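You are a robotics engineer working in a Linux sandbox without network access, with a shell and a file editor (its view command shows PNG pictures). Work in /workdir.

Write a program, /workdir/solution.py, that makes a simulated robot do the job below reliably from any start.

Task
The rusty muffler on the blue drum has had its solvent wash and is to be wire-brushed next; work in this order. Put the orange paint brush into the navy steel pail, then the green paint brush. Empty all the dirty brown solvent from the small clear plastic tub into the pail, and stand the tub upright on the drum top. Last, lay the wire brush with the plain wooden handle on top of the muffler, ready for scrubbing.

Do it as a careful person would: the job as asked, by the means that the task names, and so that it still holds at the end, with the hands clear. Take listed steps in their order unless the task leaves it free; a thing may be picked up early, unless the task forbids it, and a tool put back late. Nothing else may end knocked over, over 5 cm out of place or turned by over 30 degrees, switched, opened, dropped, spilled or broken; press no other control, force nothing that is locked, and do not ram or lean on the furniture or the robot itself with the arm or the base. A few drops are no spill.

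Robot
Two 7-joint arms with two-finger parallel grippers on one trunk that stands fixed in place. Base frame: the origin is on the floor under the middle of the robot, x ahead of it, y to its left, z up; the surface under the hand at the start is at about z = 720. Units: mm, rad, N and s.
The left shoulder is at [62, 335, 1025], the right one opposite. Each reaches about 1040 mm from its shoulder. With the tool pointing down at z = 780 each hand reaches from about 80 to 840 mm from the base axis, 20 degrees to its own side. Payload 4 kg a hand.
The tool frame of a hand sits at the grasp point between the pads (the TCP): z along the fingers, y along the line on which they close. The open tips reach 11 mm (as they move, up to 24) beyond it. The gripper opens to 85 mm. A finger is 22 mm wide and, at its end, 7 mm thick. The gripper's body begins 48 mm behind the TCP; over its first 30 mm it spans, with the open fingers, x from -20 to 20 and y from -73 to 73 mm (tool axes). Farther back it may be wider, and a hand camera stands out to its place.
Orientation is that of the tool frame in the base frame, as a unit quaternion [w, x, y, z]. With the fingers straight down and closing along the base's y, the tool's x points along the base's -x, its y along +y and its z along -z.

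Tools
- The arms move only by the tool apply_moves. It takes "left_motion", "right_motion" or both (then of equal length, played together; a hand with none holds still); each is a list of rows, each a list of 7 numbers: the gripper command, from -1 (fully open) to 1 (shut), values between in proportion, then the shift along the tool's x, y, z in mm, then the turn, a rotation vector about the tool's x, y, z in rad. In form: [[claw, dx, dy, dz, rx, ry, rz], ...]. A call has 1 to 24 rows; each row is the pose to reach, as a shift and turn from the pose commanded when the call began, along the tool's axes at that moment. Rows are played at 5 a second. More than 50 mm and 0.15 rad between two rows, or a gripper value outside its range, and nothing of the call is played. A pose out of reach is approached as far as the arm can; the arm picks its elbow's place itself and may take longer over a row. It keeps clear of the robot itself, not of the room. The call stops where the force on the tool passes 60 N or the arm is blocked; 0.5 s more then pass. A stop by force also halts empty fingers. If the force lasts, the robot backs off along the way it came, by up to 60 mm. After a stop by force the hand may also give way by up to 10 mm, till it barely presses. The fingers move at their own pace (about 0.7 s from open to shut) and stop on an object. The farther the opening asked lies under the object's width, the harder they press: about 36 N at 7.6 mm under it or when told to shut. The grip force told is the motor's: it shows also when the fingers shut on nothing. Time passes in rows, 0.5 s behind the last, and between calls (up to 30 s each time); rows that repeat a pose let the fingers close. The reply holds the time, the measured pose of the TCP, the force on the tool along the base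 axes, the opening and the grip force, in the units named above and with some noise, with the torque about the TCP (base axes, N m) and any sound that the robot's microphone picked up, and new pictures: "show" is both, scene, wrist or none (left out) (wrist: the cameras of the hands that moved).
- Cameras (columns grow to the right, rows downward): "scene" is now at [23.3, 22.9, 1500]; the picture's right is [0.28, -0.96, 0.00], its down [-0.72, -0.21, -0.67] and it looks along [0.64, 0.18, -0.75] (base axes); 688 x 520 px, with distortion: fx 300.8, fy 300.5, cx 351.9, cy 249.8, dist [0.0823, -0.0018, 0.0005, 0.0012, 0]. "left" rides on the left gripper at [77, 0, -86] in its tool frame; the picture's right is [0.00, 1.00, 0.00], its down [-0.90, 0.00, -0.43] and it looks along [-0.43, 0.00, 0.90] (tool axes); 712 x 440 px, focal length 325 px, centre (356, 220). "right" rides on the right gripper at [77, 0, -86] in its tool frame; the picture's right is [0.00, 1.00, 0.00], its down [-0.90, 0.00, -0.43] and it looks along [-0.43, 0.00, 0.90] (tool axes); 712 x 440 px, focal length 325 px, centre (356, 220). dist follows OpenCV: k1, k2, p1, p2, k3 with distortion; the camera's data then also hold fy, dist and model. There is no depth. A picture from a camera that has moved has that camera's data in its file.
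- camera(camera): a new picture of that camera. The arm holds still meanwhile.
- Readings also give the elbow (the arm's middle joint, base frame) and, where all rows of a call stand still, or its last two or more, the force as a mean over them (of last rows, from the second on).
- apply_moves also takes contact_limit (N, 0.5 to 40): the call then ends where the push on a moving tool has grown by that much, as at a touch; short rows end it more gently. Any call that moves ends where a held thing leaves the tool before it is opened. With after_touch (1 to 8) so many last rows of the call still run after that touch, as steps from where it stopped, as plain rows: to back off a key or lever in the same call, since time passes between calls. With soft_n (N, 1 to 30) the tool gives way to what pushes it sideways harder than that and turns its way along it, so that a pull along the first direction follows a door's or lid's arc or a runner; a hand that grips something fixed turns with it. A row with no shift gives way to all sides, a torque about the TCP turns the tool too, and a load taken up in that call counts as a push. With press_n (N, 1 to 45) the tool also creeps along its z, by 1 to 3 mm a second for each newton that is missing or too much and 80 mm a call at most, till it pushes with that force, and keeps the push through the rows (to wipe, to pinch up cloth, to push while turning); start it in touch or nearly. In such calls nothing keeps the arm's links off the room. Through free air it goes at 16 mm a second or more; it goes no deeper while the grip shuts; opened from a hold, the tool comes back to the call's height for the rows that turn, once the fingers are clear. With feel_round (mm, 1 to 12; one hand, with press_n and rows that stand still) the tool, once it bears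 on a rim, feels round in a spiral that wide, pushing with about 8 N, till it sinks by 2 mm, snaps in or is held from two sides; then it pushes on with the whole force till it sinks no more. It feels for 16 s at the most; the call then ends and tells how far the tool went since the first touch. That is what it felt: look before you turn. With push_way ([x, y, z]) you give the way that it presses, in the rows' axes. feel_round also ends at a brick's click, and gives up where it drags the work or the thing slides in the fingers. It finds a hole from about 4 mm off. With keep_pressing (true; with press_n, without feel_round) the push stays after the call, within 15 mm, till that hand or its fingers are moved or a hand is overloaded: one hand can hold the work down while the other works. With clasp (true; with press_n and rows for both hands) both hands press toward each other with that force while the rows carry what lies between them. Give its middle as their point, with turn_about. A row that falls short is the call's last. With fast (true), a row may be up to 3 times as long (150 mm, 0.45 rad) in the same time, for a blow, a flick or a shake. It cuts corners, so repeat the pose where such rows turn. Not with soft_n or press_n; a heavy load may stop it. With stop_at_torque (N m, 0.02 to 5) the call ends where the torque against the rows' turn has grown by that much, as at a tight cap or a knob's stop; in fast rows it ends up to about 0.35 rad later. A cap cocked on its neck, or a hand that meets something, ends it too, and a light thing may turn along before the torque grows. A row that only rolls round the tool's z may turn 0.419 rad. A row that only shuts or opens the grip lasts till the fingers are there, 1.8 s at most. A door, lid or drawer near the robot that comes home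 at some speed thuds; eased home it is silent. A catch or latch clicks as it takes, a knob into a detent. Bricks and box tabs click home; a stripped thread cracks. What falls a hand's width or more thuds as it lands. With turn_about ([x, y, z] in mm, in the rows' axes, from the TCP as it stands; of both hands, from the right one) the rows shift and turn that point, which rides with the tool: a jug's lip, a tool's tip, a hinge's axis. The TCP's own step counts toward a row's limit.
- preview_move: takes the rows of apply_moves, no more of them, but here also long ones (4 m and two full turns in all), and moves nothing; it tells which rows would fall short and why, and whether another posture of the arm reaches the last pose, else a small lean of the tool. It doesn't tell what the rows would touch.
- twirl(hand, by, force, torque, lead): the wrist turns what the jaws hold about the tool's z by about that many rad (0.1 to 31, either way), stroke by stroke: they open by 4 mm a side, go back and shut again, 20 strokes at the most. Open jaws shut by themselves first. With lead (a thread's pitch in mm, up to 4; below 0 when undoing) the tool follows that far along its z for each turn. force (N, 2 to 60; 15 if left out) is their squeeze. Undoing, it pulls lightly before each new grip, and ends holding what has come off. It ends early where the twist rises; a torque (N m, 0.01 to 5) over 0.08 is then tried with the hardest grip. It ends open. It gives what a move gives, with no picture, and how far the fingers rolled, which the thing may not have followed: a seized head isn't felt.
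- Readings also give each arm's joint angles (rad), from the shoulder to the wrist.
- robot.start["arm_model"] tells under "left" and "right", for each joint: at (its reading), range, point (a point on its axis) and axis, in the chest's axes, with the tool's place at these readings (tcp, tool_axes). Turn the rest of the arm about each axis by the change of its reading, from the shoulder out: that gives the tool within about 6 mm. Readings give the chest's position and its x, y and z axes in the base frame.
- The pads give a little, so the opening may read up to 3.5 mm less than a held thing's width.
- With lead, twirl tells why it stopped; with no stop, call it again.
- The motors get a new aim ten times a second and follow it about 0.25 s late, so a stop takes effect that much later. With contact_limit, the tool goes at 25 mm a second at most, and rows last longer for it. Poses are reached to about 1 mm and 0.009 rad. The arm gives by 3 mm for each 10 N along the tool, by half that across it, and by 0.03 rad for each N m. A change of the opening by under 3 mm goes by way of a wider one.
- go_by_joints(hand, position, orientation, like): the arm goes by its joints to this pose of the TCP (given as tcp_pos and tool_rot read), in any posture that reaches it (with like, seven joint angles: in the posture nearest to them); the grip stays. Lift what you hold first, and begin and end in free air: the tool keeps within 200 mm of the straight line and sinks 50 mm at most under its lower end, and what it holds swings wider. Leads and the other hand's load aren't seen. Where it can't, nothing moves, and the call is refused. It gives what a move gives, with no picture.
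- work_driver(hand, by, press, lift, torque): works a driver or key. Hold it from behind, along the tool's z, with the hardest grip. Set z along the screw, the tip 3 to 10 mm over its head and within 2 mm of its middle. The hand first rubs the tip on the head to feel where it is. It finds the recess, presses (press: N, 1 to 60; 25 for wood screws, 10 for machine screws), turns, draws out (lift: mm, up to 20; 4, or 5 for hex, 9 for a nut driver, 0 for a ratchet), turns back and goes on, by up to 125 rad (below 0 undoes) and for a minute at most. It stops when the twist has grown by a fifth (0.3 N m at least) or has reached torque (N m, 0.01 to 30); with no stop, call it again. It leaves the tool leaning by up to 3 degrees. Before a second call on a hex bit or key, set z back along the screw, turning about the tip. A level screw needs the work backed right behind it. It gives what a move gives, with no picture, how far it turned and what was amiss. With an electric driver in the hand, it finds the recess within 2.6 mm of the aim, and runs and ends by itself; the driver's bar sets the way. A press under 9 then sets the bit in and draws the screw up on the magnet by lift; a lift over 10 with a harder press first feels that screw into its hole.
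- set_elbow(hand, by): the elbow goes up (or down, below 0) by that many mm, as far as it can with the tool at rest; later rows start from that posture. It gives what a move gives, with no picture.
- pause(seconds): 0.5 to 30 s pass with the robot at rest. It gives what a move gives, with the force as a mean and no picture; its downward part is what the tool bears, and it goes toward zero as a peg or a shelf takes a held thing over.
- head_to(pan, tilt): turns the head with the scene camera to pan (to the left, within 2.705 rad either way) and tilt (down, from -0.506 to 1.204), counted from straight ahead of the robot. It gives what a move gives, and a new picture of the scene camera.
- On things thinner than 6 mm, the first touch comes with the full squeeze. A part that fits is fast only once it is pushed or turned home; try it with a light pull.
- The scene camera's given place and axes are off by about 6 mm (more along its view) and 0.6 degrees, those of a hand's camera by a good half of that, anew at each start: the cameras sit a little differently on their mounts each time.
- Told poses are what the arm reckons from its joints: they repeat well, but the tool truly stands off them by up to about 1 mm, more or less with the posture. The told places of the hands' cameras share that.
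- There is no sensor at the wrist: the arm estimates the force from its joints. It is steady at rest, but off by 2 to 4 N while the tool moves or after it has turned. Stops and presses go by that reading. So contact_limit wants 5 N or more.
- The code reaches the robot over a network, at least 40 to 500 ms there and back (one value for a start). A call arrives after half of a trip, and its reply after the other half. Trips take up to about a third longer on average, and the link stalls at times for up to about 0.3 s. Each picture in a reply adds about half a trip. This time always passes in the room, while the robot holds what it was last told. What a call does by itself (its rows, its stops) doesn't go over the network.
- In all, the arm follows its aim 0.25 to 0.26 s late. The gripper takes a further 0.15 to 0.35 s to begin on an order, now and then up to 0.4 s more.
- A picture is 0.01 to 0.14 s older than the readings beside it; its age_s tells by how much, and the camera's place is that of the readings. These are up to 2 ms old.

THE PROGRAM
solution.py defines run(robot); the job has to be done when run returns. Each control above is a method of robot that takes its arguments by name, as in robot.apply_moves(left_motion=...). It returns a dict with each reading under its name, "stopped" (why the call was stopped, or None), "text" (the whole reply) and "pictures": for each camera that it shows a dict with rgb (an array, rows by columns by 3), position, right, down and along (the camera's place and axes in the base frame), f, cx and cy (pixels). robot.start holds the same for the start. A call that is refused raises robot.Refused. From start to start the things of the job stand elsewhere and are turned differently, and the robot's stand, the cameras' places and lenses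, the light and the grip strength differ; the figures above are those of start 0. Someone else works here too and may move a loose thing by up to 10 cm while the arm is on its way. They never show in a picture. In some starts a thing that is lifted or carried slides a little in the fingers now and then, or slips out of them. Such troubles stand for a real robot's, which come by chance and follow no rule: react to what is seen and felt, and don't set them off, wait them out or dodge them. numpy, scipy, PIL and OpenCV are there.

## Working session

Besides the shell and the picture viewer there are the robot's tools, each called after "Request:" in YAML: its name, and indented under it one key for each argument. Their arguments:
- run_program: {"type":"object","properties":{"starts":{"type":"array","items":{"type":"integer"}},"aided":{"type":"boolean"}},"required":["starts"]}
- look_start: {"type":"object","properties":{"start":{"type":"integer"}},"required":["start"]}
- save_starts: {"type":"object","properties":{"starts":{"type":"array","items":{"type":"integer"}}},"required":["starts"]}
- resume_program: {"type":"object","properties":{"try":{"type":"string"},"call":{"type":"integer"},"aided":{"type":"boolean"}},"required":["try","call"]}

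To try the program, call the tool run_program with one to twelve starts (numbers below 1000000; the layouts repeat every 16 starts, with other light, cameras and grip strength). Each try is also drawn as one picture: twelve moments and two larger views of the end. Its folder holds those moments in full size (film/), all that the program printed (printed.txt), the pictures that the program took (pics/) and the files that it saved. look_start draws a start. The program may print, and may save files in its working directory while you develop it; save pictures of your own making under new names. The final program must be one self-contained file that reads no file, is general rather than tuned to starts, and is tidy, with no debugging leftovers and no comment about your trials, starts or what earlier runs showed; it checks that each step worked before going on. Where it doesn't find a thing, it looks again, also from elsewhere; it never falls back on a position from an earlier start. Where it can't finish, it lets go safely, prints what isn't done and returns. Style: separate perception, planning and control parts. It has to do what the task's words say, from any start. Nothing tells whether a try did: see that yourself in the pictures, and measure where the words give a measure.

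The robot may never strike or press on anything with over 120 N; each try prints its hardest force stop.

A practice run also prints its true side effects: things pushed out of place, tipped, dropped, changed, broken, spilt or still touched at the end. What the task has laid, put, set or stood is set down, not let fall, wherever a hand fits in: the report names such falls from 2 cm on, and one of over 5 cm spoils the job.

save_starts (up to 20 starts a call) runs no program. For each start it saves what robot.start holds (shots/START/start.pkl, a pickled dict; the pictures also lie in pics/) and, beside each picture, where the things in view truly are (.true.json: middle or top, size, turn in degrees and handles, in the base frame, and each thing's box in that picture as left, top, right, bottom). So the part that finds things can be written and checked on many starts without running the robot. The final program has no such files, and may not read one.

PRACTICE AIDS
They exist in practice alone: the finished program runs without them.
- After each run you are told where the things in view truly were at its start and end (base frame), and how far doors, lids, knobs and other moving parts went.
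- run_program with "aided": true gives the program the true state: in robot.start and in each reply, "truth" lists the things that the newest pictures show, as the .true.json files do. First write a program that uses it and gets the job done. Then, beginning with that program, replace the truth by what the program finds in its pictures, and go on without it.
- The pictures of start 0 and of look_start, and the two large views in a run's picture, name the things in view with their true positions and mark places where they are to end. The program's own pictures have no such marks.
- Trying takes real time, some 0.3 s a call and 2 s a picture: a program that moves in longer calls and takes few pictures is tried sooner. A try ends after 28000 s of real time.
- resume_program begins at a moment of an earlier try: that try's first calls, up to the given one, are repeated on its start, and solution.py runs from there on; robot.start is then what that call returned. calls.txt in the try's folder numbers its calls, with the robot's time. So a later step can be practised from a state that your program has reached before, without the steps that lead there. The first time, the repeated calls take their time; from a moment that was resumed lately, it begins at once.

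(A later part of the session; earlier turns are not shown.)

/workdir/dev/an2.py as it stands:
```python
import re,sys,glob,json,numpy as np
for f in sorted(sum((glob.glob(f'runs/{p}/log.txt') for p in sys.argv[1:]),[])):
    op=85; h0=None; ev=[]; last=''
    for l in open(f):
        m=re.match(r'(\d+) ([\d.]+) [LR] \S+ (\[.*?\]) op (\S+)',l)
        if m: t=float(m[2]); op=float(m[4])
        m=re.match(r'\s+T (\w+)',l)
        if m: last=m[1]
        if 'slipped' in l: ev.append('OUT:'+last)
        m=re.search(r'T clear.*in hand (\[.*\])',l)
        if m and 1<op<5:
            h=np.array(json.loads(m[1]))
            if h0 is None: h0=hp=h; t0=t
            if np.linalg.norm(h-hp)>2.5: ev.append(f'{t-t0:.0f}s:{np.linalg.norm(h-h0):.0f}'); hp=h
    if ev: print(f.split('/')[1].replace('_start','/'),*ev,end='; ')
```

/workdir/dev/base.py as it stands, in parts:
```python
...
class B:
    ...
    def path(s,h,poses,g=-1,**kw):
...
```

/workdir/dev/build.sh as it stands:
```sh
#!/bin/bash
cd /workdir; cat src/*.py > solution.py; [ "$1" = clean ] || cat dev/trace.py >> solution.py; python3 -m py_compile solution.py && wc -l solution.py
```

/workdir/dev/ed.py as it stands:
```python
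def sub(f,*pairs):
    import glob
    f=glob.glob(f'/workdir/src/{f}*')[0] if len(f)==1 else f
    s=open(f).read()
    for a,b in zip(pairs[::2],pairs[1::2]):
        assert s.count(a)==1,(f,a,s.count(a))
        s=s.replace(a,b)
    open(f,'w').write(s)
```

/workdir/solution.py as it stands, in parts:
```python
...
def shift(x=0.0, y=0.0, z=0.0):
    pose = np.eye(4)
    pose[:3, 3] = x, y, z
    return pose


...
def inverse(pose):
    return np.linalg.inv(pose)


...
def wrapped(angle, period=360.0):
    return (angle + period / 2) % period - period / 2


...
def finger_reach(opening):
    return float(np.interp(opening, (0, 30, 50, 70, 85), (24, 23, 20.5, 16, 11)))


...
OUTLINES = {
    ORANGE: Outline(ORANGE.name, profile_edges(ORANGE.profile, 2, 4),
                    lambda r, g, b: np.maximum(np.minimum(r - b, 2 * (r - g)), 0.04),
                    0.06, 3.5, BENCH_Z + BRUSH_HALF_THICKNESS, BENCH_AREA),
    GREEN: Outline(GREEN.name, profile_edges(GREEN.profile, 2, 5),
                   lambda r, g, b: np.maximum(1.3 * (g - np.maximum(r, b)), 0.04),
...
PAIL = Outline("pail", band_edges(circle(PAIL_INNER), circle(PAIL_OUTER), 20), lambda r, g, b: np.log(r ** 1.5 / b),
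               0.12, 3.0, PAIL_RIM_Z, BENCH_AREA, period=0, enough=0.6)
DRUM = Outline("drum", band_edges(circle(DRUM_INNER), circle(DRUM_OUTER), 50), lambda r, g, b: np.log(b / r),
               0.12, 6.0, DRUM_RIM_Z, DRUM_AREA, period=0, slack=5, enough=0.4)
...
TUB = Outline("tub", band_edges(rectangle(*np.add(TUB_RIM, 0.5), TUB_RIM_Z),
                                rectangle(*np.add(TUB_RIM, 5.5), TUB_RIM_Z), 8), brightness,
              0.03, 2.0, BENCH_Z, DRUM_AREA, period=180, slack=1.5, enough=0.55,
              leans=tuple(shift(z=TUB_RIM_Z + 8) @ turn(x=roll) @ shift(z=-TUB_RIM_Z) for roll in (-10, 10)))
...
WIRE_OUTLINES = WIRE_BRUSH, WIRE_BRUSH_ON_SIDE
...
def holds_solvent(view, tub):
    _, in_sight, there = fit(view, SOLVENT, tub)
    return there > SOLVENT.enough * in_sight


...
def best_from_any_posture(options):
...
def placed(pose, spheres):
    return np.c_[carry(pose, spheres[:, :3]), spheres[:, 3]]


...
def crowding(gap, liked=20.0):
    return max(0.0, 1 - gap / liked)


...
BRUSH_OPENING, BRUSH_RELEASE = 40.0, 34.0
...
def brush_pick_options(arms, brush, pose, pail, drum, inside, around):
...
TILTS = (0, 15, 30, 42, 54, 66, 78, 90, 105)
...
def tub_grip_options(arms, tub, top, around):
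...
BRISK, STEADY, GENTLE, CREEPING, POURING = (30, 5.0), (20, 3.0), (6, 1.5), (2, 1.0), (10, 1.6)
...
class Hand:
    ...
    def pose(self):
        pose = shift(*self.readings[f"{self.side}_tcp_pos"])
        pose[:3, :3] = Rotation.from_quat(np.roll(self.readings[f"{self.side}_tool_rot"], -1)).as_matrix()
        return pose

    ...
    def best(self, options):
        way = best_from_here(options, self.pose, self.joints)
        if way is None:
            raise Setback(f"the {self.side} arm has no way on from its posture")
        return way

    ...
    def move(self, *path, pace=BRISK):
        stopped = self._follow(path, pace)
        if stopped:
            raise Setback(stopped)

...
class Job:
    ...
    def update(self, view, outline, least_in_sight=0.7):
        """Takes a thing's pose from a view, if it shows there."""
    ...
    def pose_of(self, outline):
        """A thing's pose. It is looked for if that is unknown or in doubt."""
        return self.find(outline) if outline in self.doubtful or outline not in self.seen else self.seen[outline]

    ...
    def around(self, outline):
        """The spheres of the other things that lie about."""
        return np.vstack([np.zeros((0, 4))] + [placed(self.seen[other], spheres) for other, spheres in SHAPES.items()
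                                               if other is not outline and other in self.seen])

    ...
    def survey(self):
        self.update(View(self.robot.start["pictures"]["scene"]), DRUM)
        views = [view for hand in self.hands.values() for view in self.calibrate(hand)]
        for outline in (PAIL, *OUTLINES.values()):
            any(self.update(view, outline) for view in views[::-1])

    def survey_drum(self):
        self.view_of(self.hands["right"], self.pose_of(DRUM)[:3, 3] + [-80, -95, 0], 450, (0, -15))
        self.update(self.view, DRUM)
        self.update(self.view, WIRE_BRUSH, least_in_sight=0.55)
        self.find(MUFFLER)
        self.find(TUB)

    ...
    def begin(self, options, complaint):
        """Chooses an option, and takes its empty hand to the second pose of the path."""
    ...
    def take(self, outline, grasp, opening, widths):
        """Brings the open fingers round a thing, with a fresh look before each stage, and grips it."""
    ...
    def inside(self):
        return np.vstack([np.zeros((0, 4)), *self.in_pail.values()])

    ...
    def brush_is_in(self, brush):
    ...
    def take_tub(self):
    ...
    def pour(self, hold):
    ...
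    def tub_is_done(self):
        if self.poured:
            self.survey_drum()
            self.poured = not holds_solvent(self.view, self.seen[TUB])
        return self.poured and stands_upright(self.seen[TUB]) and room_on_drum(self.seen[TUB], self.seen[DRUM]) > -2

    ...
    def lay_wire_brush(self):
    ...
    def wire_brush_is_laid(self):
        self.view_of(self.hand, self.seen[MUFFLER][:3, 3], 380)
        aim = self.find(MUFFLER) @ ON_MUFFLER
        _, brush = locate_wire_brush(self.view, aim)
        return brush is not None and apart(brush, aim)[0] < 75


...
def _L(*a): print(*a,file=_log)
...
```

Request:
run_program:
  starts: [25,26,27,28,29,30,31,32,33,34,35,36]
  aided: true

```text
start 25: the program ran to its end; ended at 344 s after 143 calls; force stops 0; side effects: none; picture: runs/017_start25/film.png
truly, at the start (base frame, mm): orange paint brush middle [523.0, -56.0, 726.0], turned 74.0 degrees; navy steel pail middle [418.0, 276.0, 795.0], turned -105.0 degrees; green paint brush middle [395.0, -72.0, 726.0], turned -101.0 degrees; clear plastic tub middle [926.0, -115.0, 749.0], turned -89.0 degrees; wooden wire brush middle [757.0, -110.0, 738.0], turned 62.0 degrees; rusty muffler middle [919.0, 136.0, 767.0], turned -66.0 degrees
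truly, at the end (base frame, mm): orange paint brush middle [419.0, 276.0, 751.0], turned -105.0 degrees; navy steel pail middle [419.0, 275.0, 795.0], turned -105.0 degrees; green paint brush middle [415.0, 278.0, 804.0], turned -30.0 degrees; clear plastic tub middle [946.0, -100.0, 749.0], turned -89.0 degrees; wooden wire brush middle [896.0, 69.0, 804.0], turned 42.0 degrees; rusty muffler middle [919.0, 136.0, 767.0], turned -66.0 degrees; dirty old bolt middle [908.0, 338.0, 727.0], turned -70.0 degrees; dirty old bolt middle [938.0, 367.0, 727.0], turned -8.0 degrees
Done.

start 26: the program ran to its end; ended at 337 s after 153 calls; force stops 0; side effects: none; picture: runs/017_start26/film.png
truly, at the start (base frame, mm): orange paint brush middle [550.0, -14.0, 726.0], turned -90.0 degrees; navy steel pail middle [448.0, 253.0, 795.0], turned 94.0 degrees; green paint brush middle [415.0, -74.0, 726.0], turned -124.0 degrees; clear plastic tub middle [926.0, -114.0, 749.0], turned -89.0 degrees; wooden wire brush middle [757.0, -110.0, 738.0], turned 62.0 degrees; rusty muffler middle [919.0, 136.0, 767.0], turned -66.0 degrees
truly, at the end (base frame, mm): orange paint brush middle [446.0, 254.0, 752.0], turned -89.0 degrees; navy steel pail middle [448.0, 253.0, 795.0], turned 94.0 degrees; green paint brush middle [453.0, 253.0, 804.0], turned -165.0 degrees; clear plastic tub middle [946.0, -105.0, 749.0], turned -88.0 degrees; wooden wire brush middle [908.0, 80.0, 804.0], turned 42.0 degrees; rusty muffler middle [919.0, 136.0, 767.0], turned -66.0 degrees; dirty old bolt middle [908.0, 338.0, 727.0], turned -70.0 degrees; dirty old bolt middle [938.0, 367.0, 727.0], turned -8.0 degrees
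Trying again: the green paint brush isn't where it was.
Done.

start 27: the program ran to its end; ended at 294 s after 134 calls; force stops 0; side effects: none; picture: runs/017_start27/film.png
truly, at the start (base frame, mm): orange paint brush middle [500.0, -14.0, 726.0], turned -90.0 degrees; navy steel pail middle [347.0, 184.0, 795.0], turned 94.0 degrees; green paint brush middle [350.0, -36.0, 726.0], turned -21.0 degrees; clear plastic tub middle [876.0, -115.0, 749.0], turned -89.0 degrees; wooden wire brush middle [707.0, -110.0, 738.0], turned 62.0 degrees; rusty muffler middle [869.0, 136.0, 767.0], turned -66.0 degrees
truly, at the end (base frame, mm): orange paint brush middle [346.0, 184.0, 751.0], turned -41.0 degrees; navy steel pail middle [347.0, 184.0, 795.0], turned 94.0 degrees; green paint brush middle [349.0, 188.0, 804.0], turned -119.0 degrees; clear plastic tub middle [884.0, -93.0, 749.0], turned -89.0 degrees; wooden wire brush middle [845.0, 74.0, 804.0], turned 33.0 degrees; rusty muffler middle [869.0, 136.0, 767.0], turned -66.0 degrees; dirty old bolt middle [858.0, 338.0, 727.0], turned -70.0 degrees
Done.

start 28: the program ran to its end; ended at 368 s after 156 calls; force stops 0; side effects: none; picture: runs/017_start28/film.png
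truly, at the start (base frame, mm): orange paint brush middle [500.0, -14.0, 726.0], turned -90.0 degrees; navy steel pail middle [405.0, 245.0, 795.0], turned 46.0 degrees; green paint brush middle [350.0, -83.0, 726.0], turned 28.0 degrees; clear plastic tub middle [876.0, -115.0, 749.0], turned -89.0 degrees; wooden wire brush middle [707.0, -110.0, 738.0], turned 62.0 degrees; rusty muffler middle [869.0, 136.0, 767.0], turned -66.0 degrees
truly, at the end (base frame, mm): orange paint brush middle [408.0, 248.0, 752.0], turned -63.0 degrees; navy steel pail middle [405.0, 245.0, 795.0], turned 46.0 degrees; green paint brush middle [400.0, 244.0, 804.0], turned 13.0 degrees; clear plastic tub middle [899.0, -104.0, 749.0], turned -89.0 degrees; wooden wire brush middle [847.0, 74.0, 804.0], turned 32.0 degrees; rusty muffler middle [869.0, 136.0, 767.0], turned -66.0 degrees; dirty old bolt middle [858.0, 338.0, 727.0], turned -70.0 degrees
Trying again: it slipped out of the fingers.
Done.

start 29: the program ran to its end; ended at 361 s after 160 calls; force stops 0; side effects: none; picture: runs/017_start29/film.png
truly, at the start (base frame, mm): orange paint brush middle [500.0, -14.0, 726.0], turned -90.0 degrees; navy steel pail middle [361.0, 271.0, 795.0], turned 72.0 degrees; green paint brush middle [415.0, -37.0, 726.0], turned 108.0 degrees; clear plastic tub middle [876.0, -114.0, 749.0], turned -89.0 degrees; wooden wire brush middle [707.0, -110.0, 738.0], turned 62.0 degrees; rusty muffler middle [869.0, 136.0, 767.0], turned -66.0 degrees
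truly, at the end (base frame, mm): orange paint brush middle [358.0, 270.0, 752.0], turned -42.0 degrees; navy steel pail middle [361.0, 271.0, 795.0], turned 72.0 degrees; green paint brush middle [363.0, 275.0, 804.0], turned -120.0 degrees; clear plastic tub middle [884.0, -94.0, 749.0], turned -88.0 degrees; wooden wire brush middle [844.0, 76.0, 804.0], turned 33.0 degrees; rusty muffler middle [869.0, 136.0, 767.0], turned -65.0 degrees; dirty old bolt middle [858.0, 338.0, 727.0], turned -70.0 degrees
Trying again: the green paint brush isn't where it was.
Done.

start 30: the program ran to its end; ended at 339 s after 139 calls; force stops 0; side effects: none; picture: runs/017_start30/film.png
truly, at the start (base frame, mm): orange paint brush middle [487.0, -87.0, 726.0], turned -80.0 degrees; navy steel pail middle [377.0, 314.0, 795.0], turned -117.0 degrees; green paint brush middle [320.0, 6.0, 726.0], turned 75.0 degrees; clear plastic tub middle [876.0, -114.0, 749.0], turned -89.0 degrees; wooden wire brush middle [707.0, -110.0, 738.0], turned 62.0 degrees; rusty muffler middle [869.0, 136.0, 767.0], turned -66.0 degrees
truly, at the end (base frame, mm): orange paint brush middle [382.0, 317.0, 753.0], turned -62.0 degrees; navy steel pail middle [379.0, 315.0, 795.0], turned -117.0 degrees; green paint brush middle [374.0, 313.0, 804.0], turned 15.0 degrees; clear plastic tub middle [896.0, -106.0, 749.0], turned -88.0 degrees; wooden wire brush middle [846.0, 74.0, 804.0], turned 32.0 degrees; rusty muffler middle [869.0, 136.0, 767.0], turned -65.0 degrees; dirty old bolt middle [858.0, 338.0, 727.0], turned -70.0 degrees
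Done.

start 31: the program ran to its end; ended at 356 s after 149 calls; force stops 0; side effects: none; picture: runs/017_start31/film.png
truly, at the start (base frame, mm): orange paint brush middle [447.0, -41.0, 726.0], turned -81.0 degrees; navy steel pail middle [400.0, 259.0, 795.0], turned -87.0 degrees; green paint brush middle [335.0, -53.0, 726.0], turned -83.0 degrees; clear plastic tub middle [876.0, -115.0, 749.0], turned -89.0 degrees; wooden wire brush middle [707.0, -110.0, 738.0], turned 62.0 degrees; rusty muffler middle [869.0, 136.0, 767.0], turned -66.0 degrees
truly, at the end (base frame, mm): orange paint brush middle [397.0, 258.0, 752.0], turned -44.0 degrees; navy steel pail middle [400.0, 259.0, 795.0], turned -87.0 degrees; green paint brush middle [401.0, 263.0, 804.0], turned -119.0 degrees; clear plastic tub middle [885.0, -94.0, 749.0], turned -88.0 degrees; wooden wire brush middle [845.0, 75.0, 804.0], turned 33.0 degrees; rusty muffler middle [869.0, 136.0, 767.0], turned -66.0 degrees; dirty old bolt middle [858.0, 338.0, 727.0], turned -70.0 degrees
Trying again: the orange paint brush isn't where it was.
Done.

start 32: the program ran to its end; ended at 365 s after 140 calls; force stops 0; side effects: none; picture: runs/017_start32/film.png
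truly, at the start (base frame, mm): orange paint brush middle [550.0, -14.0, 726.0], turned -90.0 degrees; navy steel pail middle [411.0, 376.0, 795.0], turned -142.0 degrees; green paint brush middle [414.0, -25.0, 726.0], turned -126.0 degrees; clear plastic tub middle [926.0, -115.0, 749.0], turned -89.0 degrees; wooden wire brush middle [757.0, -110.0, 738.0], turned 62.0 degrees; rusty muffler middle [919.0, 136.0, 767.0], turned -66.0 degrees
truly, at the end (base frame, mm): orange paint brush middle [412.0, 377.0, 753.0], turned -59.0 degrees; navy steel pail middle [411.0, 376.0, 795.0], turned -142.0 degrees; green paint brush middle [407.0, 372.0, 804.0], turned 30.0 degrees; clear plastic tub middle [917.0, -94.0, 749.0], turned -88.0 degrees; wooden wire brush middle [900.0, 70.0, 804.0], turned 42.0 degrees; rusty muffler middle [919.0, 136.0, 767.0], turned -66.0 degrees; dirty old bolt middle [908.0, 338.0, 727.0], turned -70.0 degrees; dirty old bolt middle [938.0, 367.0, 727.0], turned -8.0 degrees
Done.

start 33: the program ran to its end; ended at 395 s after 157 calls; force stops 0; side effects: none; picture: runs/017_start33/film.png
truly, at the start (base frame, mm): orange paint brush middle [473.0, -37.0, 726.0], turned -82.0 degrees; navy steel pail middle [347.0, 379.0, 795.0], turned 13.0 degrees; green paint brush middle [400.0, -22.0, 726.0], turned -90.0 degrees; clear plastic tub middle [876.0, -115.0, 749.0], turned -89.0 degrees; wooden wire brush middle [707.0, -110.0, 738.0], turned 62.0 degrees; rusty muffler middle [869.0, 136.0, 767.0], turned -66.0 degrees
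truly, at the end (base frame, mm): orange paint brush middle [344.0, 379.0, 753.0], turned -88.0 degrees; navy steel pail middle [347.0, 379.0, 795.0], turned 13.0 degrees; green paint brush middle [342.0, 380.0, 804.0], turned -15.0 degrees; clear plastic tub middle [897.0, -106.0, 749.0], turned -88.0 degrees; wooden wire brush middle [847.0, 73.0, 804.0], turned 32.0 degrees; rusty muffler middle [869.0, 136.0, 767.0], turned -66.0 degrees; dirty old bolt middle [858.0, 338.0, 727.0], turned -70.0 degrees
Trying again: the orange paint brush isn't where it was.
Done.

start 34: the program ran to its end; ended at 351 s after 158 calls; force stops 0; side effects: none; picture: runs/017_start34/film.png
truly, at the start (base frame, mm): orange paint brush middle [507.0, -112.0, 726.0], turned 107.0 degrees; navy steel pail middle [372.0, 306.0, 795.0], turned 171.0 degrees; green paint brush middle [340.0, -88.0, 726.0], turned -81.0 degrees; clear plastic tub middle [876.0, -165.0, 749.0], turned -89.0 degrees; wooden wire brush middle [707.0, -160.0, 738.0], turned 62.0 degrees; rusty muffler middle [869.0, 86.0, 767.0], turned -66.0 degrees
truly, at the end (base frame, mm): orange paint brush middle [368.0, 304.0, 753.0], turned -88.0 degrees; navy steel pail middle [372.0, 304.0, 795.0], turned 171.0 degrees; green paint brush middle [368.0, 308.0, 804.0], turned -29.0 degrees; clear plastic tub middle [884.0, -145.0, 749.0], turned -88.0 degrees; wooden wire brush middle [831.0, 32.0, 804.0], turned 41.0 degrees; rusty muffler middle [869.0, 86.0, 767.0], turned -66.0 degrees; dirty old bolt middle [858.0, 288.0, 727.0], turned -70.0 degrees
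Trying again: the green paint brush isn't where it was.
Done.

start 35: the program ran to its end; ended at 348 s after 154 calls; force stops 0; side effects: none; picture: runs/017_start35/film.png
truly, at the start (base frame, mm): orange paint brush middle [500.0, 36.0, 726.0], turned -90.0 degrees; navy steel pail middle [412.0, 428.0, 795.0], turned 163.0 degrees; green paint brush middle [348.0, -10.0, 726.0], turned -137.0 degrees; clear plastic tub middle [876.0, -65.0, 749.0], turned -89.0 degrees; wooden wire brush middle [707.0, -60.0, 738.0], turned 62.0 degrees; rusty muffler middle [869.0, 186.0, 767.0], turned -66.0 degrees
truly, at the end (base frame, mm): orange paint brush middle [412.0, 429.0, 751.0], turned -61.0 degrees; navy steel pail middle [412.0, 428.0, 795.0], turned 163.0 degrees; green paint brush middle [407.0, 427.0, 804.0], turned 14.0 degrees; clear plastic tub middle [896.0, -54.0, 749.0], turned -89.0 degrees; wooden wire brush middle [853.0, 116.0, 804.0], turned 52.0 degrees; rusty muffler middle [869.0, 186.0, 767.0], turned -66.0 degrees; dirty old bolt middle [858.0, 388.0, 727.0], turned -70.0 degrees
Trying again: the green paint brush isn't where it was.
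Done.

start 36: the program ran to its end; ended at 328 s after 141 calls; force stops 0; side effects: none; picture: runs/017_start36/film.png
truly, at the start (base frame, mm): orange paint brush middle [476.0, 82.0, 726.0], turned -93.0 degrees; navy steel pail middle [376.0, 344.0, 795.0], turned 104.0 degrees; green paint brush middle [352.0, -29.0, 726.0], turned -104.0 degrees; clear plastic tub middle [876.0, -65.0, 749.0], turned -89.0 degrees; wooden wire brush middle [707.0, -60.0, 738.0], turned 62.0 degrees; rusty muffler middle [869.0, 186.0, 767.0], turned -66.0 degrees
truly, at the end (base frame, mm): orange paint brush middle [374.0, 342.0, 753.0], turned -42.0 degrees; navy steel pail middle [376.0, 344.0, 795.0], turned 104.0 degrees; green paint brush middle [372.0, 341.0, 804.0], turned 45.0 degrees; clear plastic tub middle [897.0, -54.0, 749.0], turned -88.0 degrees; wooden wire brush middle [845.0, 126.0, 804.0], turned 32.0 degrees; rusty muffler middle [869.0, 186.0, 767.0], turned -66.0 degrees; dirty old bolt middle [858.0, 388.0, 727.0], turned -70.0 degrees
Done.
```

```bash
cd /workdir && python3 dev/an2.py '017_*'; echo; python3 dev/an.py '017_*' | cut -c1-170 | grep -v "MOVED clear\|MOVED wooden" | head -90
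```

```text
017/25 20s:3 54s:0; 017/28 OUT:green 11s:4 24s:6 41s:13 44s:20 50s:25; 017/32 30s:3 47s:4; 017/36 46s:5; 
== 017_start25
== 017_start26
  50 !! SETBACK the green paint brush isn't where it was
  142 SLIDE wooden wire brush [14  0 42] [ 8  0 41] op 23.8
  144 SLIDE wooden wire brush [ 8  0 41] [13  0 42] op 23.8
  145 SLIDE wooden wire brush [13  0 42] [20  0 40] op 23.8
== 017_start27
== 017_start28
  57 STOP stopped in row 7 (left hand): the held thing left the tool; the commanded p
  57 !! SETBACK it slipped out of the fingers
  76 SLIDE green paint brush [-4  0 23] [ 3  0 23] op 19.9
  82 SLIDE green paint brush [ 3  0 23] [10 -1 23] op 18.7
  111 SLIDE clear plastic tub [ -9 -48  16] [-11 -47  22] op 2.7
  116 SLIDE clear plastic tub [-11 -47  22] [-15 -48  27] op 3.1
  117 SLIDE clear plastic tub [-15 -48  27] [-21 -48  32] op 2.7
  119 SLIDE clear plastic tub [-21 -48  32] [-25 -49  35] op 2.7
== 017_start29
  54 !! SETBACK the green paint brush isn't where it was
  56 MOVED green paint brush ([478.0, -40.0, 726.0], 106.0) [484.0, -41.0, 726.0] 106.0 tcp dist 311
== 017_start30
== 017_start31
  23 !! SETBACK the orange paint brush isn't where it was
== 017_start32
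  60 SLIDE green paint brush [-4  0 26] [ 0  1 25] op 20.3
  132 SLIDE wooden wire brush [ 7 -1 37] [11 -1 38] op 24.8
== 017_start33
  25 !! SETBACK the orange paint brush isn't where it was
== 017_start34
  53 !! SETBACK the green paint brush isn't where it was
  146 MOVED wire scrap ([972.0, 423.0, 721.0], -90.0) [939.0, 416.0, 721.0] -90.0 tcp dist 417
  146 MOVED wire scrap ([939.0, 416.0, 721.0], -90.0) [972.0, 423.0, 721.0] -90.0 tcp dist 403
  146 MOVED wire scrap ([972.0, 423.0, 721.0], -90.0) [939.0, 416.0, 721.0] -90.0 tcp dist 417
  146 MOVED wire scrap ([939.0, 416.0, 721.0], -90.0) [972.0, 423.0, 721.0] -90.0 tcp dist 403
  146 MOVED wire scrap ([972.0, 423.0, 721.0], -90.0) [939.0, 416.0, 721.0] -90.0 tcp dist 417
  146 MOVED wire scrap ([939.0, 416.0, 721.0], -90.0) [972.0, 423.0, 721.0] -90.0 tcp dist 403
  149 MOVED wire scrap ([972.0, 423.0, 721.0], -90.0) [939.0, 416.0, 721.0] -90.0 tcp dist 408
  149 MOVED wire scrap ([939.0, 416.0, 721.0], -90.0) [972.0, 423.0, 721.0] -90.0 tcp dist 393
  150 MOVED wire scrap ([972.0, 423.0, 721.0], -90.0) [939.0, 416.0, 721.0] -90.0 tcp dist 407
  150 MOVED wire scrap ([939.0, 416.0, 721.0], -90.0) [972.0, 423.0, 721.0] -90.0 tcp dist 391
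  151 MOVED wire scrap ([972.0, 423.0, 721.0], -90.0) [939.0, 416.0, 721.0] -90.0 tcp dist 407
  151 MOVED wire scrap ([939.0, 416.0, 721.0], -90.0) [972.0, 423.0, 721.0] -90.0 tcp dist 392
  152 MOVED wire scrap ([972.0, 423.0, 721.0], -90.0) [939.0, 416.0, 721.0] -90.0 tcp dist 426
  152 MOVED wire scrap ([939.0, 416.0, 721.0], -90.0) [972.0, 423.0, 721.0] -90.0 tcp dist 411
== 017_start35
  50 !! SETBACK the green paint brush isn't where it was
  52 MOVED green paint brush ([402.0, 7.0, 726.0], -132.0) [426.0, 14.0, 726.0] -131.0 tcp dist 306
== 017_start36
  102 SLIDE clear plastic tub [ -9 -47  17] [-12 -48  21] op 2.7
```

View /workdir/runs/017_start32/film.png

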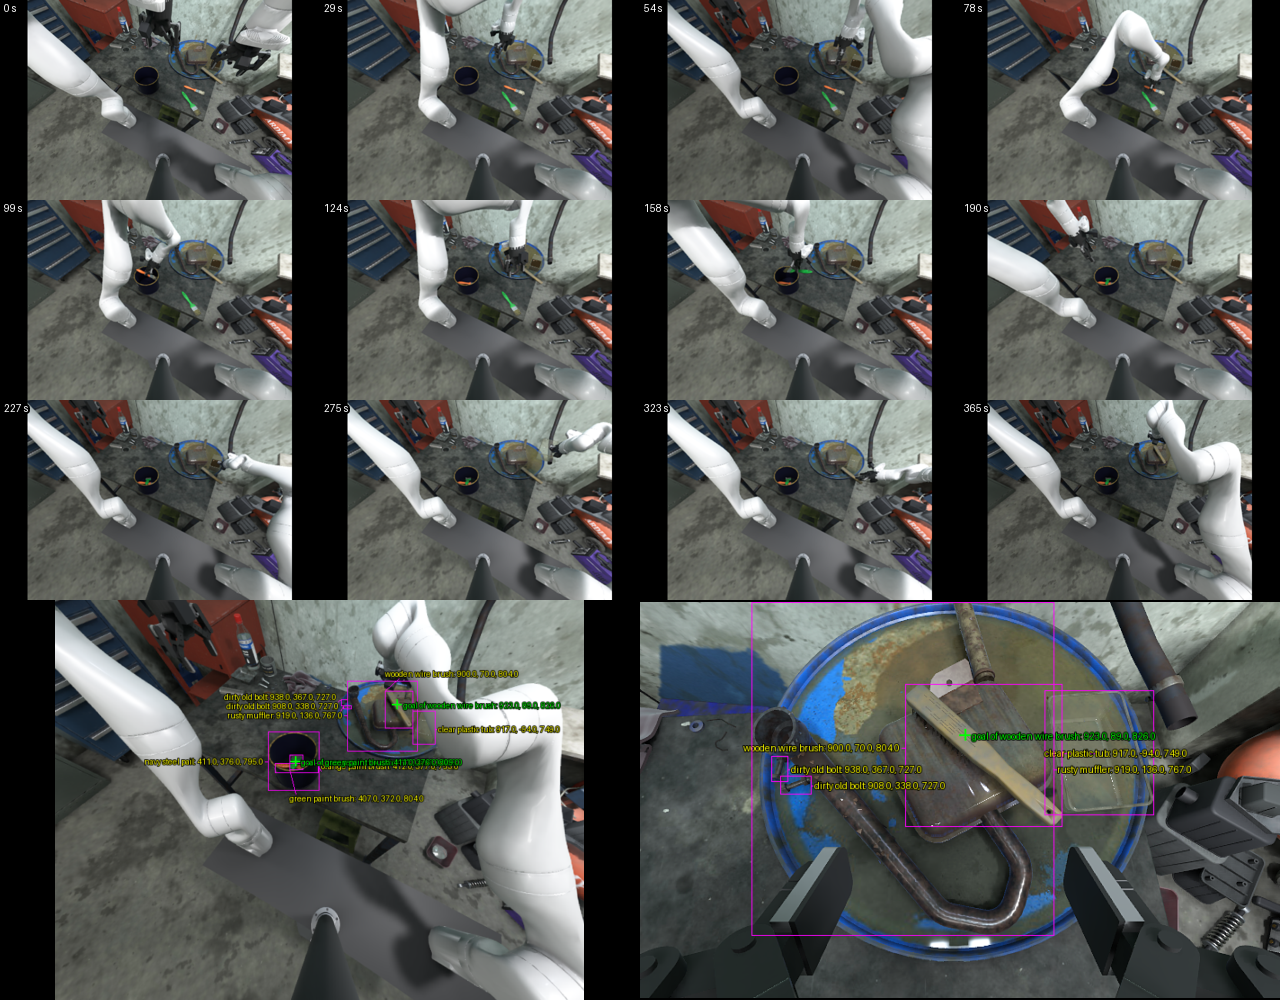

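```bash
cd /workdir && dev/build.sh clean && awk 'length>120 {print FILENAME": "FNR": "length}' solution.py; python3 -m pyflakes solution.py 2>&1 | head; python3 - <<'E'
import ast,re,collections
src=open('solution.py').read()
t=ast.parse(src)
names=collections.Counter(re.findall(r'[A-Za-z_]\w*',src))
defs=set()
for n in ast.walk(t):
    if isinstance(n,(ast.FunctionDef,ast.ClassDef)): defs.add(n.name)
    if isinstance(n,ast.Name) and isinstance(n.ctx,ast.Store): defs.add(n.id)
    if isinstance(n,ast.Attribute) and isinstance(n.ctx,ast.Store): defs.add(n.attr)
    if isinstance(n,ast.alias): defs.add(n.asname or n.name)
print('once:',[d for d in defs if names[d]==1])
for f in ast.walk(t):
    if isinstance(f,ast.FunctionDef):
        loads={n.id for n in ast.walk(f) if isinstance(n,ast.Name) and isinstance(n.ctx,ast.Load)}
        st={n.id for n in ast.walk(f) if isinstance(n,ast.Name) and isinstance(n.ctx,ast.Store)}|{a.arg for a in f.args.args}
        u=st-loads-{'_','self'}
        if u: print(f.name,u)
        if f.end_lineno-f.lineno>30: print('long',f.name,f.end_lineno-f.lineno)
E
grep -n -i "start\b\|trial\|tried\|run \|practice\|truth" solution.py | head -20
```

```text
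1437 solution.py
python3.13: No module named pyflakes
once: ['run']
long fit 33
516:    def __init__(self, start, side):
517:        model = start["arm_model"][side]
518:        chest = shift(*start["chest position"])
519:        chest[:3, :3] = np.transpose(start["chest axes"])
770:    start = np.r_[pose[:2, 3], max(pose[2, 3], BRUSH_CARRY_Z)]
776:                lead = [shift(*start + share * (above[:3, 3] - start)) @ turn(z=yaw_of(pose) + share * swing)
948:        self.arm = Arm(robot.start, side)
949:        self.readings = robot.start
1133:        sight = np.subtract(point, self.robot.start["pictures"]["scene"]["position"])
1199:        self.update(View(self.robot.start["pictures"]["scene"]), DRUM)
```

```bash
cd /workdir && cat dev/mont.py dev/crop.py; python3 - <<'E'
import json,glob,os
for n in (28,30,32,35):
    d=f'runs/017_start{n}'
    v=[json.loads(l) for l in open(d+'/views.jsonl')]
    pics=sorted(glob.glob(d+'/pics/*.png'))
    print(n,len(v),len(pics),[ (i,x['call'],x['cam'],x['where'][-4:]) for i,x in enumerate(v) if 'tub_is_done' in x['where']], [os.path.basename(p) for p in pics[-12:]])
print([t for t in v[-1]['truth'] if 'tub' in t['name'] or 'solvent' in t['name']])
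E
```

```text
import sys
from PIL import Image, ImageDraw
out=sys.argv[1]; cols=int(sys.argv[2]); sc=float(sys.argv[3]); fs=sys.argv[4:]
ims=[Image.open(f).convert('RGB') for f in fs]
w=int(max(i.width for i in ims)*sc);h=int(max(i.height for i in ims)*sc)
rows=(len(ims)+cols-1)//cols
M=Image.new('RGB',(w*cols,h*rows))
for k,i in enumerate(ims):
    j=i.resize((int(i.width*sc),int(i.height*sc)),Image.LANCZOS)
    ImageDraw.Draw(j).text((3,3),'/'.join(fs[k].split('/')[-3:]),fill=(255,255,0))
    M.paste(j,((k%cols)*w,(k//cols)*h))
M.save(out)
import sys
from PIL import Image, ImageDraw
# crop.py out scale  file x0 y0 x1 y1 ...
out=sys.argv[1]; sc=float(sys.argv[2]); a=sys.argv[3:]
ims=[]
while a:
    f=a[0]; b=list(map(int,a[1:5])); a=a[5:]
    i=Image.open(f).convert('RGB').crop(b); i=i.resize((int(i.width*sc),int(i.height*sc)),Image.BICUBIC)
    d=ImageDraw.Draw(i)
    for x in range((b[0]+19)//20*20,b[2],20): d.line([((x-b[0]+.5)*sc,0),((x-b[0]+.5)*sc,6)],fill='yellow'); d.text(((x-b[0])*sc-8,8),str(x),fill='yellow')
    for y in range((b[1]+19)//20*20,b[3],20): d.line([(0,(y-b[1]+.5)*sc),(6,(y-b[1]+.5)*sc)],fill='yellow'); d.text((8,(y-b[1])*sc-4),str(y),fill='yellow')
    ims.append(i)
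M=Image.new('RGB',(sum(i.width for i in ims),max(i.height for i in ims)));x=0
for i in ims: M.paste(i,(x,0));x+=i.width
M.save(out)
28 40 43 [(32, 127, 'right', ['tub_is_done', 'survey_drum', 'view_of', 'look'])] ['122_right.png', '125_right.png', '128_right.png', '135_right.png', '157_right.png', '161_right.png', '163_right.png', '169_right.png', '171_right.png', '174_right.png', '178_right.png', '188_right.png']
30 35 38 [(27, 109, 'right', ['tub_is_done', 'survey_drum', 'view_of', 'look'])] ['100_right.png', '103_right.png', '106_right.png', '114_right.png', '138_right.png', '141_right.png', '143_right.png', '149_right.png', '151_right.png', '154_right.png', '159_right.png', '170_right.png']
32 35 38 [(27, 110, 'right', ['tub_is_done', 'survey_drum', 'view_of', 'look'])] ['104_right.png', '106_right.png', '109_right.png', '118_right.png', '139_right.png', '142_right.png', '145_right.png', '150_right.png', '153_right.png', '156_right.png', '161_right.png', '172_right.png']
35 40 43 [(31, 121, 'right', ['tub_is_done', 'survey_drum', 'view_of', 'look'])] ['118_right.png', '122_right.png', '130_right.png', '151_right.png', '154_right.png', '157_right.png', '160_right.png', '165_right.png', '167_right.png', '171_right.png', '176_right.png', '186_right.png']
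[{'name': 'clear plastic tub', 'centre': [896.0, -54.0, 749.0], 'size': [106.0, 169.0, 58.0], 'yaw': -89.0, 'tilt': 0, 'foot_top_z': [720.0, 778.0]}]
```

```bash
cd /workdir && python3 dev/mont.py /tmp/m.png 2 0.85 runs/017_start28/pics/122_right.png runs/017_start28/pics/157_right.png runs/017_start30/pics/138_right.png runs/017_start35/pics/151_right.png
```

```text
(no output)
```

View /tmp/m.png

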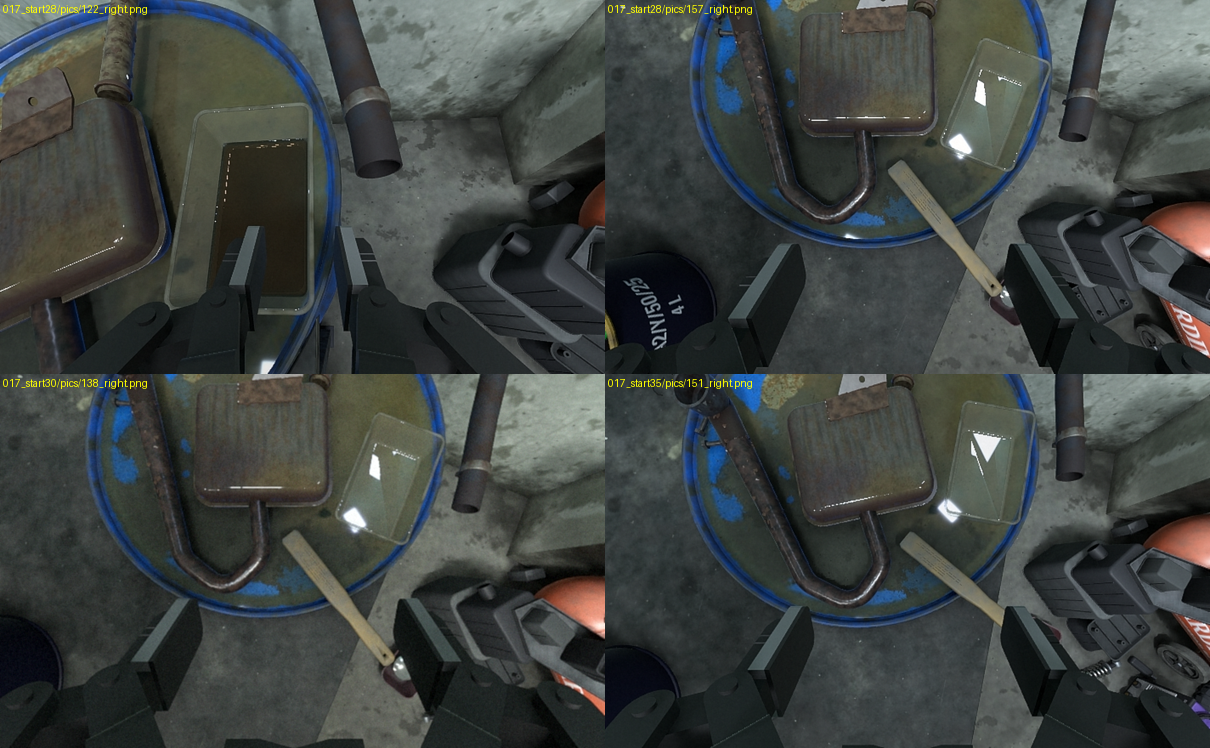

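```bash
cd /workdir && cat > dev/fake_moves.py <<'E'

# ---- practice: remembered poses are offset, as if the things had been moved
_rng=np.random.default_rng()
def _off(p,d):
    a=_rng.uniform(0,2*np.pi); _L('   ## FAKE',round(d*np.cos(a)),round(d*np.sin(a))); return shift(d*np.cos(a),d*np.sin(a))@p
_br=Job.bring
def _br2(s,target,f):
    k=('br',target.name,len(s.in_pail))
    if k not in _S:
        _S[k]=1; s.seen[target]=_off(s.seen[target],90 if target is PAIL else 50)
    return _br(s,target,f)
Job.bring=_br2
_sv=Job.survey_drum
def _sv2(s):
    _sv(s)
    if 'sv' not in _S: _S['sv']=1; s.seen[TUB]=_off(s.seen[TUB],_rng.uniform(30,70))
Job.survey_drum=_sv2
_mw=Job.measure_wire_brush
def _mw2(s):
    o=_mw(s)
    if 'mw' not in _S: _S['mw']=1; s.seen.update(dict.fromkeys(WIRE_OUTLINES,_off(s.seen[o],_rng.uniform(30,80))))
    return o
Job.measure_wire_brush=_mw2
E
dev/build.sh && cat dev/fake_moves.py >> solution.py
```

```text
1496 solution.py
```

Request:
run_program:
  starts: [37,38,39,40,41,42]
  aided: true

```text
start 37: the program ran to its end; ended at 430 s after 186 calls; force stops 0; side effects: none; picture: runs/018_start37/film.png
truly, at the start (base frame, mm): orange paint brush middle [517.0, -15.0, 726.0], turned -107.0 degrees; navy steel pail middle [466.0, 328.0, 795.0], turned -33.0 degrees; green paint brush middle [416.0, -83.0, 726.0], turned -99.0 degrees; clear plastic tub middle [926.0, -115.0, 749.0], turned -89.0 degrees; wooden wire brush middle [757.0, -110.0, 738.0], turned 62.0 degrees; rusty muffler middle [919.0, 136.0, 767.0], turned -66.0 degrees
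truly, at the end (base frame, mm): orange paint brush middle [467.0, 329.0, 752.0], turned -77.0 degrees; navy steel pail middle [466.0, 328.0, 795.0], turned -33.0 degrees; green paint brush middle [470.0, 332.0, 804.0], turned -150.0 degrees; clear plastic tub middle [946.0, -105.0, 749.0], turned -88.0 degrees; wooden wire brush middle [899.0, 76.0, 803.0], turned 33.0 degrees; rusty muffler middle [919.0, 136.0, 767.0], turned -66.0 degrees; dirty old bolt middle [908.0, 338.0, 727.0], turned -70.0 degrees; dirty old bolt middle [938.0, 367.0, 727.0], turned -8.0 degrees
Trying again: it slipped out of the fingers.
Trying again: the tub isn't where it was.
Done.

start 38: the program ran to its end; ended at 463 s after 187 calls; force stops 0; side effects: none; picture: runs/018_start38/film.png
truly, at the start (base frame, mm): orange paint brush middle [550.0, 67.0, 726.0], turned 78.0 degrees; navy steel pail middle [435.0, 330.0, 795.0], turned -118.0 degrees; green paint brush middle [453.0, -78.0, 726.0], turned -86.0 degrees; clear plastic tub middle [926.0, -115.0, 749.0], turned -89.0 degrees; wooden wire brush middle [757.0, -110.0, 738.0], turned 62.0 degrees; rusty muffler middle [919.0, 136.0, 767.0], turned -66.0 degrees
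truly, at the end (base frame, mm): orange paint brush middle [430.0, 331.0, 753.0], turned 72.0 degrees; navy steel pail middle [435.0, 330.0, 795.0], turned -118.0 degrees; green paint brush middle [430.0, 331.0, 804.0], turned -16.0 degrees; clear plastic tub middle [936.0, -93.0, 749.0], turned -88.0 degrees; wooden wire brush middle [883.0, 100.0, 804.0], turned 35.0 degrees; rusty muffler middle [919.0, 136.0, 767.0], turned -66.0 degrees
Trying again: the tub isn't where it was.
Trying again: the wire brush isn't where it was.
Done.

start 39: the program ran to its end; ended at 391 s after 164 calls; force stops 0; side effects: none; picture: runs/018_start39/film.png
truly, at the start (base frame, mm): orange paint brush middle [312.0, -40.0, 726.0], turned 90.0 degrees; navy steel pail middle [383.0, 301.0, 795.0], turned -80.0 degrees; green paint brush middle [451.0, -60.0, 726.0], turned 71.0 degrees; clear plastic tub middle [876.0, -114.0, 749.0], turned -89.0 degrees; wooden wire brush middle [707.0, -110.0, 738.0], turned 62.0 degrees; rusty muffler middle [869.0, 136.0, 767.0], turned -66.0 degrees
truly, at the end (base frame, mm): orange paint brush middle [382.0, 302.0, 753.0], turned 43.0 degrees; navy steel pail middle [385.0, 300.0, 795.0], turned -80.0 degrees; green paint brush middle [381.0, 302.0, 804.0], turned -45.0 degrees; clear plastic tub middle [875.0, -91.0, 749.0], turned -89.0 degrees; wooden wire brush middle [846.0, 75.0, 804.0], turned 34.0 degrees; rusty muffler middle [869.0, 136.0, 767.0], turned -65.0 degrees; dirty old bolt middle [858.0, 338.0, 727.0], turned -70.0 degrees
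Trying again: the tub isn't where it was.
Done.

start 40: the program ran to its end; ended at 440 s after 190 calls; force stops 0; side effects: none; picture: runs/018_start40/film.png
truly, at the start (base frame, mm): orange paint brush middle [516.0, 45.0, 726.0], turned -94.0 degrees; navy steel pail middle [413.0, 348.0, 795.0], turned -75.0 degrees; green paint brush middle [400.0, -21.0, 726.0], turned -90.0 degrees; clear plastic tub middle [876.0, -114.0, 749.0], turned -89.0 degrees; wooden wire brush middle [707.0, -110.0, 738.0], turned 62.0 degrees; rusty muffler middle [869.0, 136.0, 767.0], turned -66.0 degrees
truly, at the end (base frame, mm): orange paint brush middle [413.0, 348.0, 753.0], turned -60.0 degrees; navy steel pail middle [413.0, 348.0, 795.0], turned -75.0 degrees; green paint brush middle [409.0, 344.0, 804.0], turned 30.0 degrees; clear plastic tub middle [886.0, -93.0, 749.0], turned -88.0 degrees; wooden wire brush middle [837.0, 95.0, 804.0], turned 34.0 degrees; rusty muffler middle [869.0, 136.0, 767.0], turned -66.0 degrees; dirty old bolt middle [858.0, 338.0, 727.0], turned -70.0 degrees
Trying again: the tub isn't where it was.
Trying again: the wire brush isn't where it was.
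Done.

start 41: the program ran to its end; ended at 417 s after 186 calls; force stops 0; side effects: none; picture: runs/018_start41/film.png
truly, at the start (base frame, mm): orange paint brush middle [523.0, -56.0, 726.0], turned 74.0 degrees; navy steel pail middle [418.0, 276.0, 795.0], turned -105.0 degrees; green paint brush middle [395.0, -72.0, 726.0], turned -101.0 degrees; clear plastic tub middle [926.0, -115.0, 749.0], turned -89.0 degrees; wooden wire brush middle [757.0, -110.0, 738.0], turned 62.0 degrees; rusty muffler middle [919.0, 136.0, 767.0], turned -66.0 degrees
truly, at the end (base frame, mm): orange paint brush middle [419.0, 275.0, 753.0], turned -93.0 degrees; navy steel pail middle [418.0, 274.0, 795.0], turned -105.0 degrees; green paint brush middle [414.0, 278.0, 804.0], turned -30.0 degrees; clear plastic tub middle [934.0, -94.0, 749.0], turned -88.0 degrees; wooden wire brush middle [894.0, 76.0, 804.0], turned 32.0 degrees; rusty muffler middle [919.0, 136.0, 767.0], turned -66.0 degrees; dirty old bolt middle [908.0, 338.0, 727.0], turned -70.0 degrees; dirty old bolt middle [938.0, 367.0, 727.0], turned -8.0 degrees
Trying again: the tub isn't where it was.
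Trying again: the wire brush isn't where it was.
Done.

start 42: the program ran to its end; ended at 488 s after 185 calls; force stops 0; side effects: none; picture: runs/018_start42/film.png
truly, at the start (base frame, mm): orange paint brush middle [550.0, -14.0, 726.0], turned -90.0 degrees; navy steel pail middle [448.0, 253.0, 795.0], turned 94.0 degrees; green paint brush middle [415.0, -74.0, 726.0], turned -124.0 degrees; clear plastic tub middle [926.0, -115.0, 749.0], turned -89.0 degrees; wooden wire brush middle [757.0, -110.0, 738.0], turned 62.0 degrees; rusty muffler middle [919.0, 136.0, 767.0], turned -66.0 degrees
truly, at the end (base frame, mm): orange paint brush middle [446.0, 254.0, 752.0], turned -88.0 degrees; navy steel pail middle [448.0, 253.0, 795.0], turned 94.0 degrees; green paint brush middle [452.0, 255.0, 804.0], turned -165.0 degrees; clear plastic tub middle [946.0, -106.0, 749.0], turned -88.0 degrees; wooden wire brush middle [898.0, 76.0, 803.0], turned 33.0 degrees; rusty muffler middle [919.0, 136.0, 767.0], turned -66.0 degrees; dirty old bolt middle [908.0, 338.0, 727.0], turned -70.0 degrees; dirty old bolt middle [938.0, 367.0, 727.0], turned -8.0 degrees
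Trying again: the wire brush isn't where it was.
Done.
```

```bash
cd /workdir && cp -r src /tmp/src_before_tidy && python3 - <<'E'
import sys; sys.path.insert(0,'dev')
from ed import sub
sub('1','''def finger_reach(opening):
''','''def finger_reach(opening):
    """How far the fingertips reach beyond the TCP."""
''')
sub('1','''def wrapped(angle, period=360.0):
    return (angle + period / 2)''','''def wrapped(angle, period=360.0):
    """The same angle, within half a period of zero."""
    return (angle + period / 2)''')
sub('2','''def holds_solvent(view, tub):
''','''def holds_solvent(view, tub):
    """Whether brown solvent shows in the tub at this pose."""
''')
sub('3','''def crowding(gap, liked=20.0):
''','''def crowding(gap, liked=20.0):
    """The cost of a gap: 0 if it is as wide as liked, 1 at a touch."""
''')
sub('3','''def placed(pose, spheres):
''','''def placed(pose, spheres):
    """Takes spheres (x, y, z, radius) out of the frame of a pose."""
''')
sub('3','''def best_from_any_posture(options):
''','''def best_from_any_posture(options):
    """The best of the options, with the posture to begin it in, or None."""
''')
sub('3','''def brush_pick_options(arms, brush, pose, pail, drum, inside, around):
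''','''def brush_pick_options(arms, brush, pose, pail, drum, inside, around):
    """Whole paths from over the bench into the pail, for the grasps that leave the most room."""
''')
sub('3','''def tub_grip_options(arms, tub, top, around):
''','''def tub_grip_options(arms, tub, top, around):
    """Paths that pinch a wall, with the fingers pointing away from the robot, and lift the tub."""
''')
sub('3','''TILTS = (0, 15, 30, 42, 54, 66, 78, 90, 105)
FLOW_BEGINS, FLOW_ENDS = TILTS.index(30), TILTS.index(78)
''','''TILTS = (0, 15, 30, 42, 54, 66, 78, 90, 105)                    # the stages of pouring
FLOW_BEGINS, FLOW_ENDS = TILTS.index(30), TILTS.index(78)       # between these the tub tips slowly
''')
sub('3','''class TubHold:
    grasp''','''class TubHold:
    """A way to hold the tub and to pour from it."""
    grasp''')
sub('4','''    def best(self, options):
''','''    def best(self, options):
        """The best of the options from where the arm stands."""
''')
sub('5','''class Job:
    def __init__''','''class Job:
    """Does the steps and checks them, and keeps track of where the things are."""

    def __init__''')
sub('5','''    def survey(self):
''','''    def survey(self):
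        """Calibrates the hands' cameras, and takes a first look at the drum and at the things on the bench."""
''')
sub('5','''    def survey_drum(self):
''','''    def survey_drum(self):
        """Looks down on the drum and finds the things on it."""
''')
sub('5','''    def inside(self):
''','''    def inside(self):
        """The spheres of what is in the pail, in its frame."""
''')
sub('5','''    def put_brush(self, brush):
        outline = OUTLINES[brush]
        pail, drum = self.pose_of(PAIL), self.pose_of(DRUM)
        options = brush_pick_options(self.arms, brush, self.pose_of(outline), pail, drum, self.inside(),
                                     self.around(outline))
        grasp = self.begin(options, "no hand can take it to the pail")
        hand = self.hand
        self.take(outline, grasp, BRUSH_OPENING, widths=(8, 34))
        grasp = shift(x=(inverse(self.seen[outline]) @ hand.pose)[0, 3] - grasp[0, 3]) @ grasp
        hand.move(shift(z=40) @ hand.pose, pace=GENTLE)
        finishes''','''    def take_brush(self, brush):
        """Lifts a paint brush off the bench. Gives the grasp."""
        outline = OUTLINES[brush]
        pail, drum = self.pose_of(PAIL), self.pose_of(DRUM)
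        options = brush_pick_options(self.arms, brush, self.pose_of(outline), pail, drum, self.inside(),
                                     self.around(outline))
        grasp = self.begin(options, "no hand can take it to the pail")
        self.take(outline, grasp, BRUSH_OPENING, widths=(8, 34))
        along = (inverse(self.seen[outline]) @ self.hand.pose)[0, 3]
        self.hand.move(shift(z=40) @ self.hand.pose, pace=GENTLE)
        return shift(x=along - grasp[0, 3]) @ grasp

    def put_brush(self, brush):
        """Takes a paint brush to the pail and lowers it till its bristles bear on the floor."""
        grasp = self.take_brush(brush)
        hand = self.hand
        finishes''')
sub('5','''    def brush_is_in(self, brush):
''','''    def brush_is_in(self, brush):
        """Looks into the pail, and notes how the brush lies there."""
''')
sub('5','''    def take_tub(self):
''','''    def take_tub(self):
        """Lifts the tub off the drum. Gives the hold."""
''')
sub('5','''    def pour(self, hold):
''','''    def pour(self, hold):
        """Tips the tub over one corner into the pail, lets it drain and rights it."""
''')
sub('5','''    def tub_is_done(self):
''','''    def tub_is_done(self):
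        """Whether a look shows the tub empty and upright on the drum."""
''')
sub('5','''    def lay_wire_brush(self):
''','''    def lay_wire_brush(self):
        """Takes the wire brush by its wood and sets it down on the muffler's box."""
''')
sub('5','''    def wire_brush_is_laid(self):
''','''    def wire_brush_is_laid(self):
        """Whether a look shows the wire brush on the muffler's box."""
''')
E
dev/build.sh clean && awk 'length>120' solution.py; tail -22 solution.py; cp solution.py /tmp/clean_v1.py
```

```text
1464 solution.py
        self.view_of(self.hand, self.seen[MUFFLER][:3, 3], 380)
        aim = self.find(MUFFLER) @ ON_MUFFLER
        _, brush = locate_wire_brush(self.view, aim)
        return brush is not None and apart(brush, aim)[0] < 75


def run(robot):
    job = Job(robot)
    steps = [(f"put the {brush.name} into the pail", partial(job.put_brush, brush), partial(job.brush_is_in, brush))
             for brush in (ORANGE, GREEN)]
    steps += [("empty the tub into the pail and stand it on the drum", job.empty_tub, job.tub_is_done),
              ("lay the wire brush on the muffler", job.lay_wire_brush, job.wire_brush_is_laid)]
    try:
        job.survey()
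        while steps:
            job.achieve(*steps[0][1:])
            steps.pop(0)
        print("Done.")
    except (Failure, robot.Refused) as failure:
        print(f"Stopped: {failure}. Not done: {'; '.join(step[0] for step in steps)}.")
    with suppress(Failure, robot.Refused):
        job.stand_down()
```

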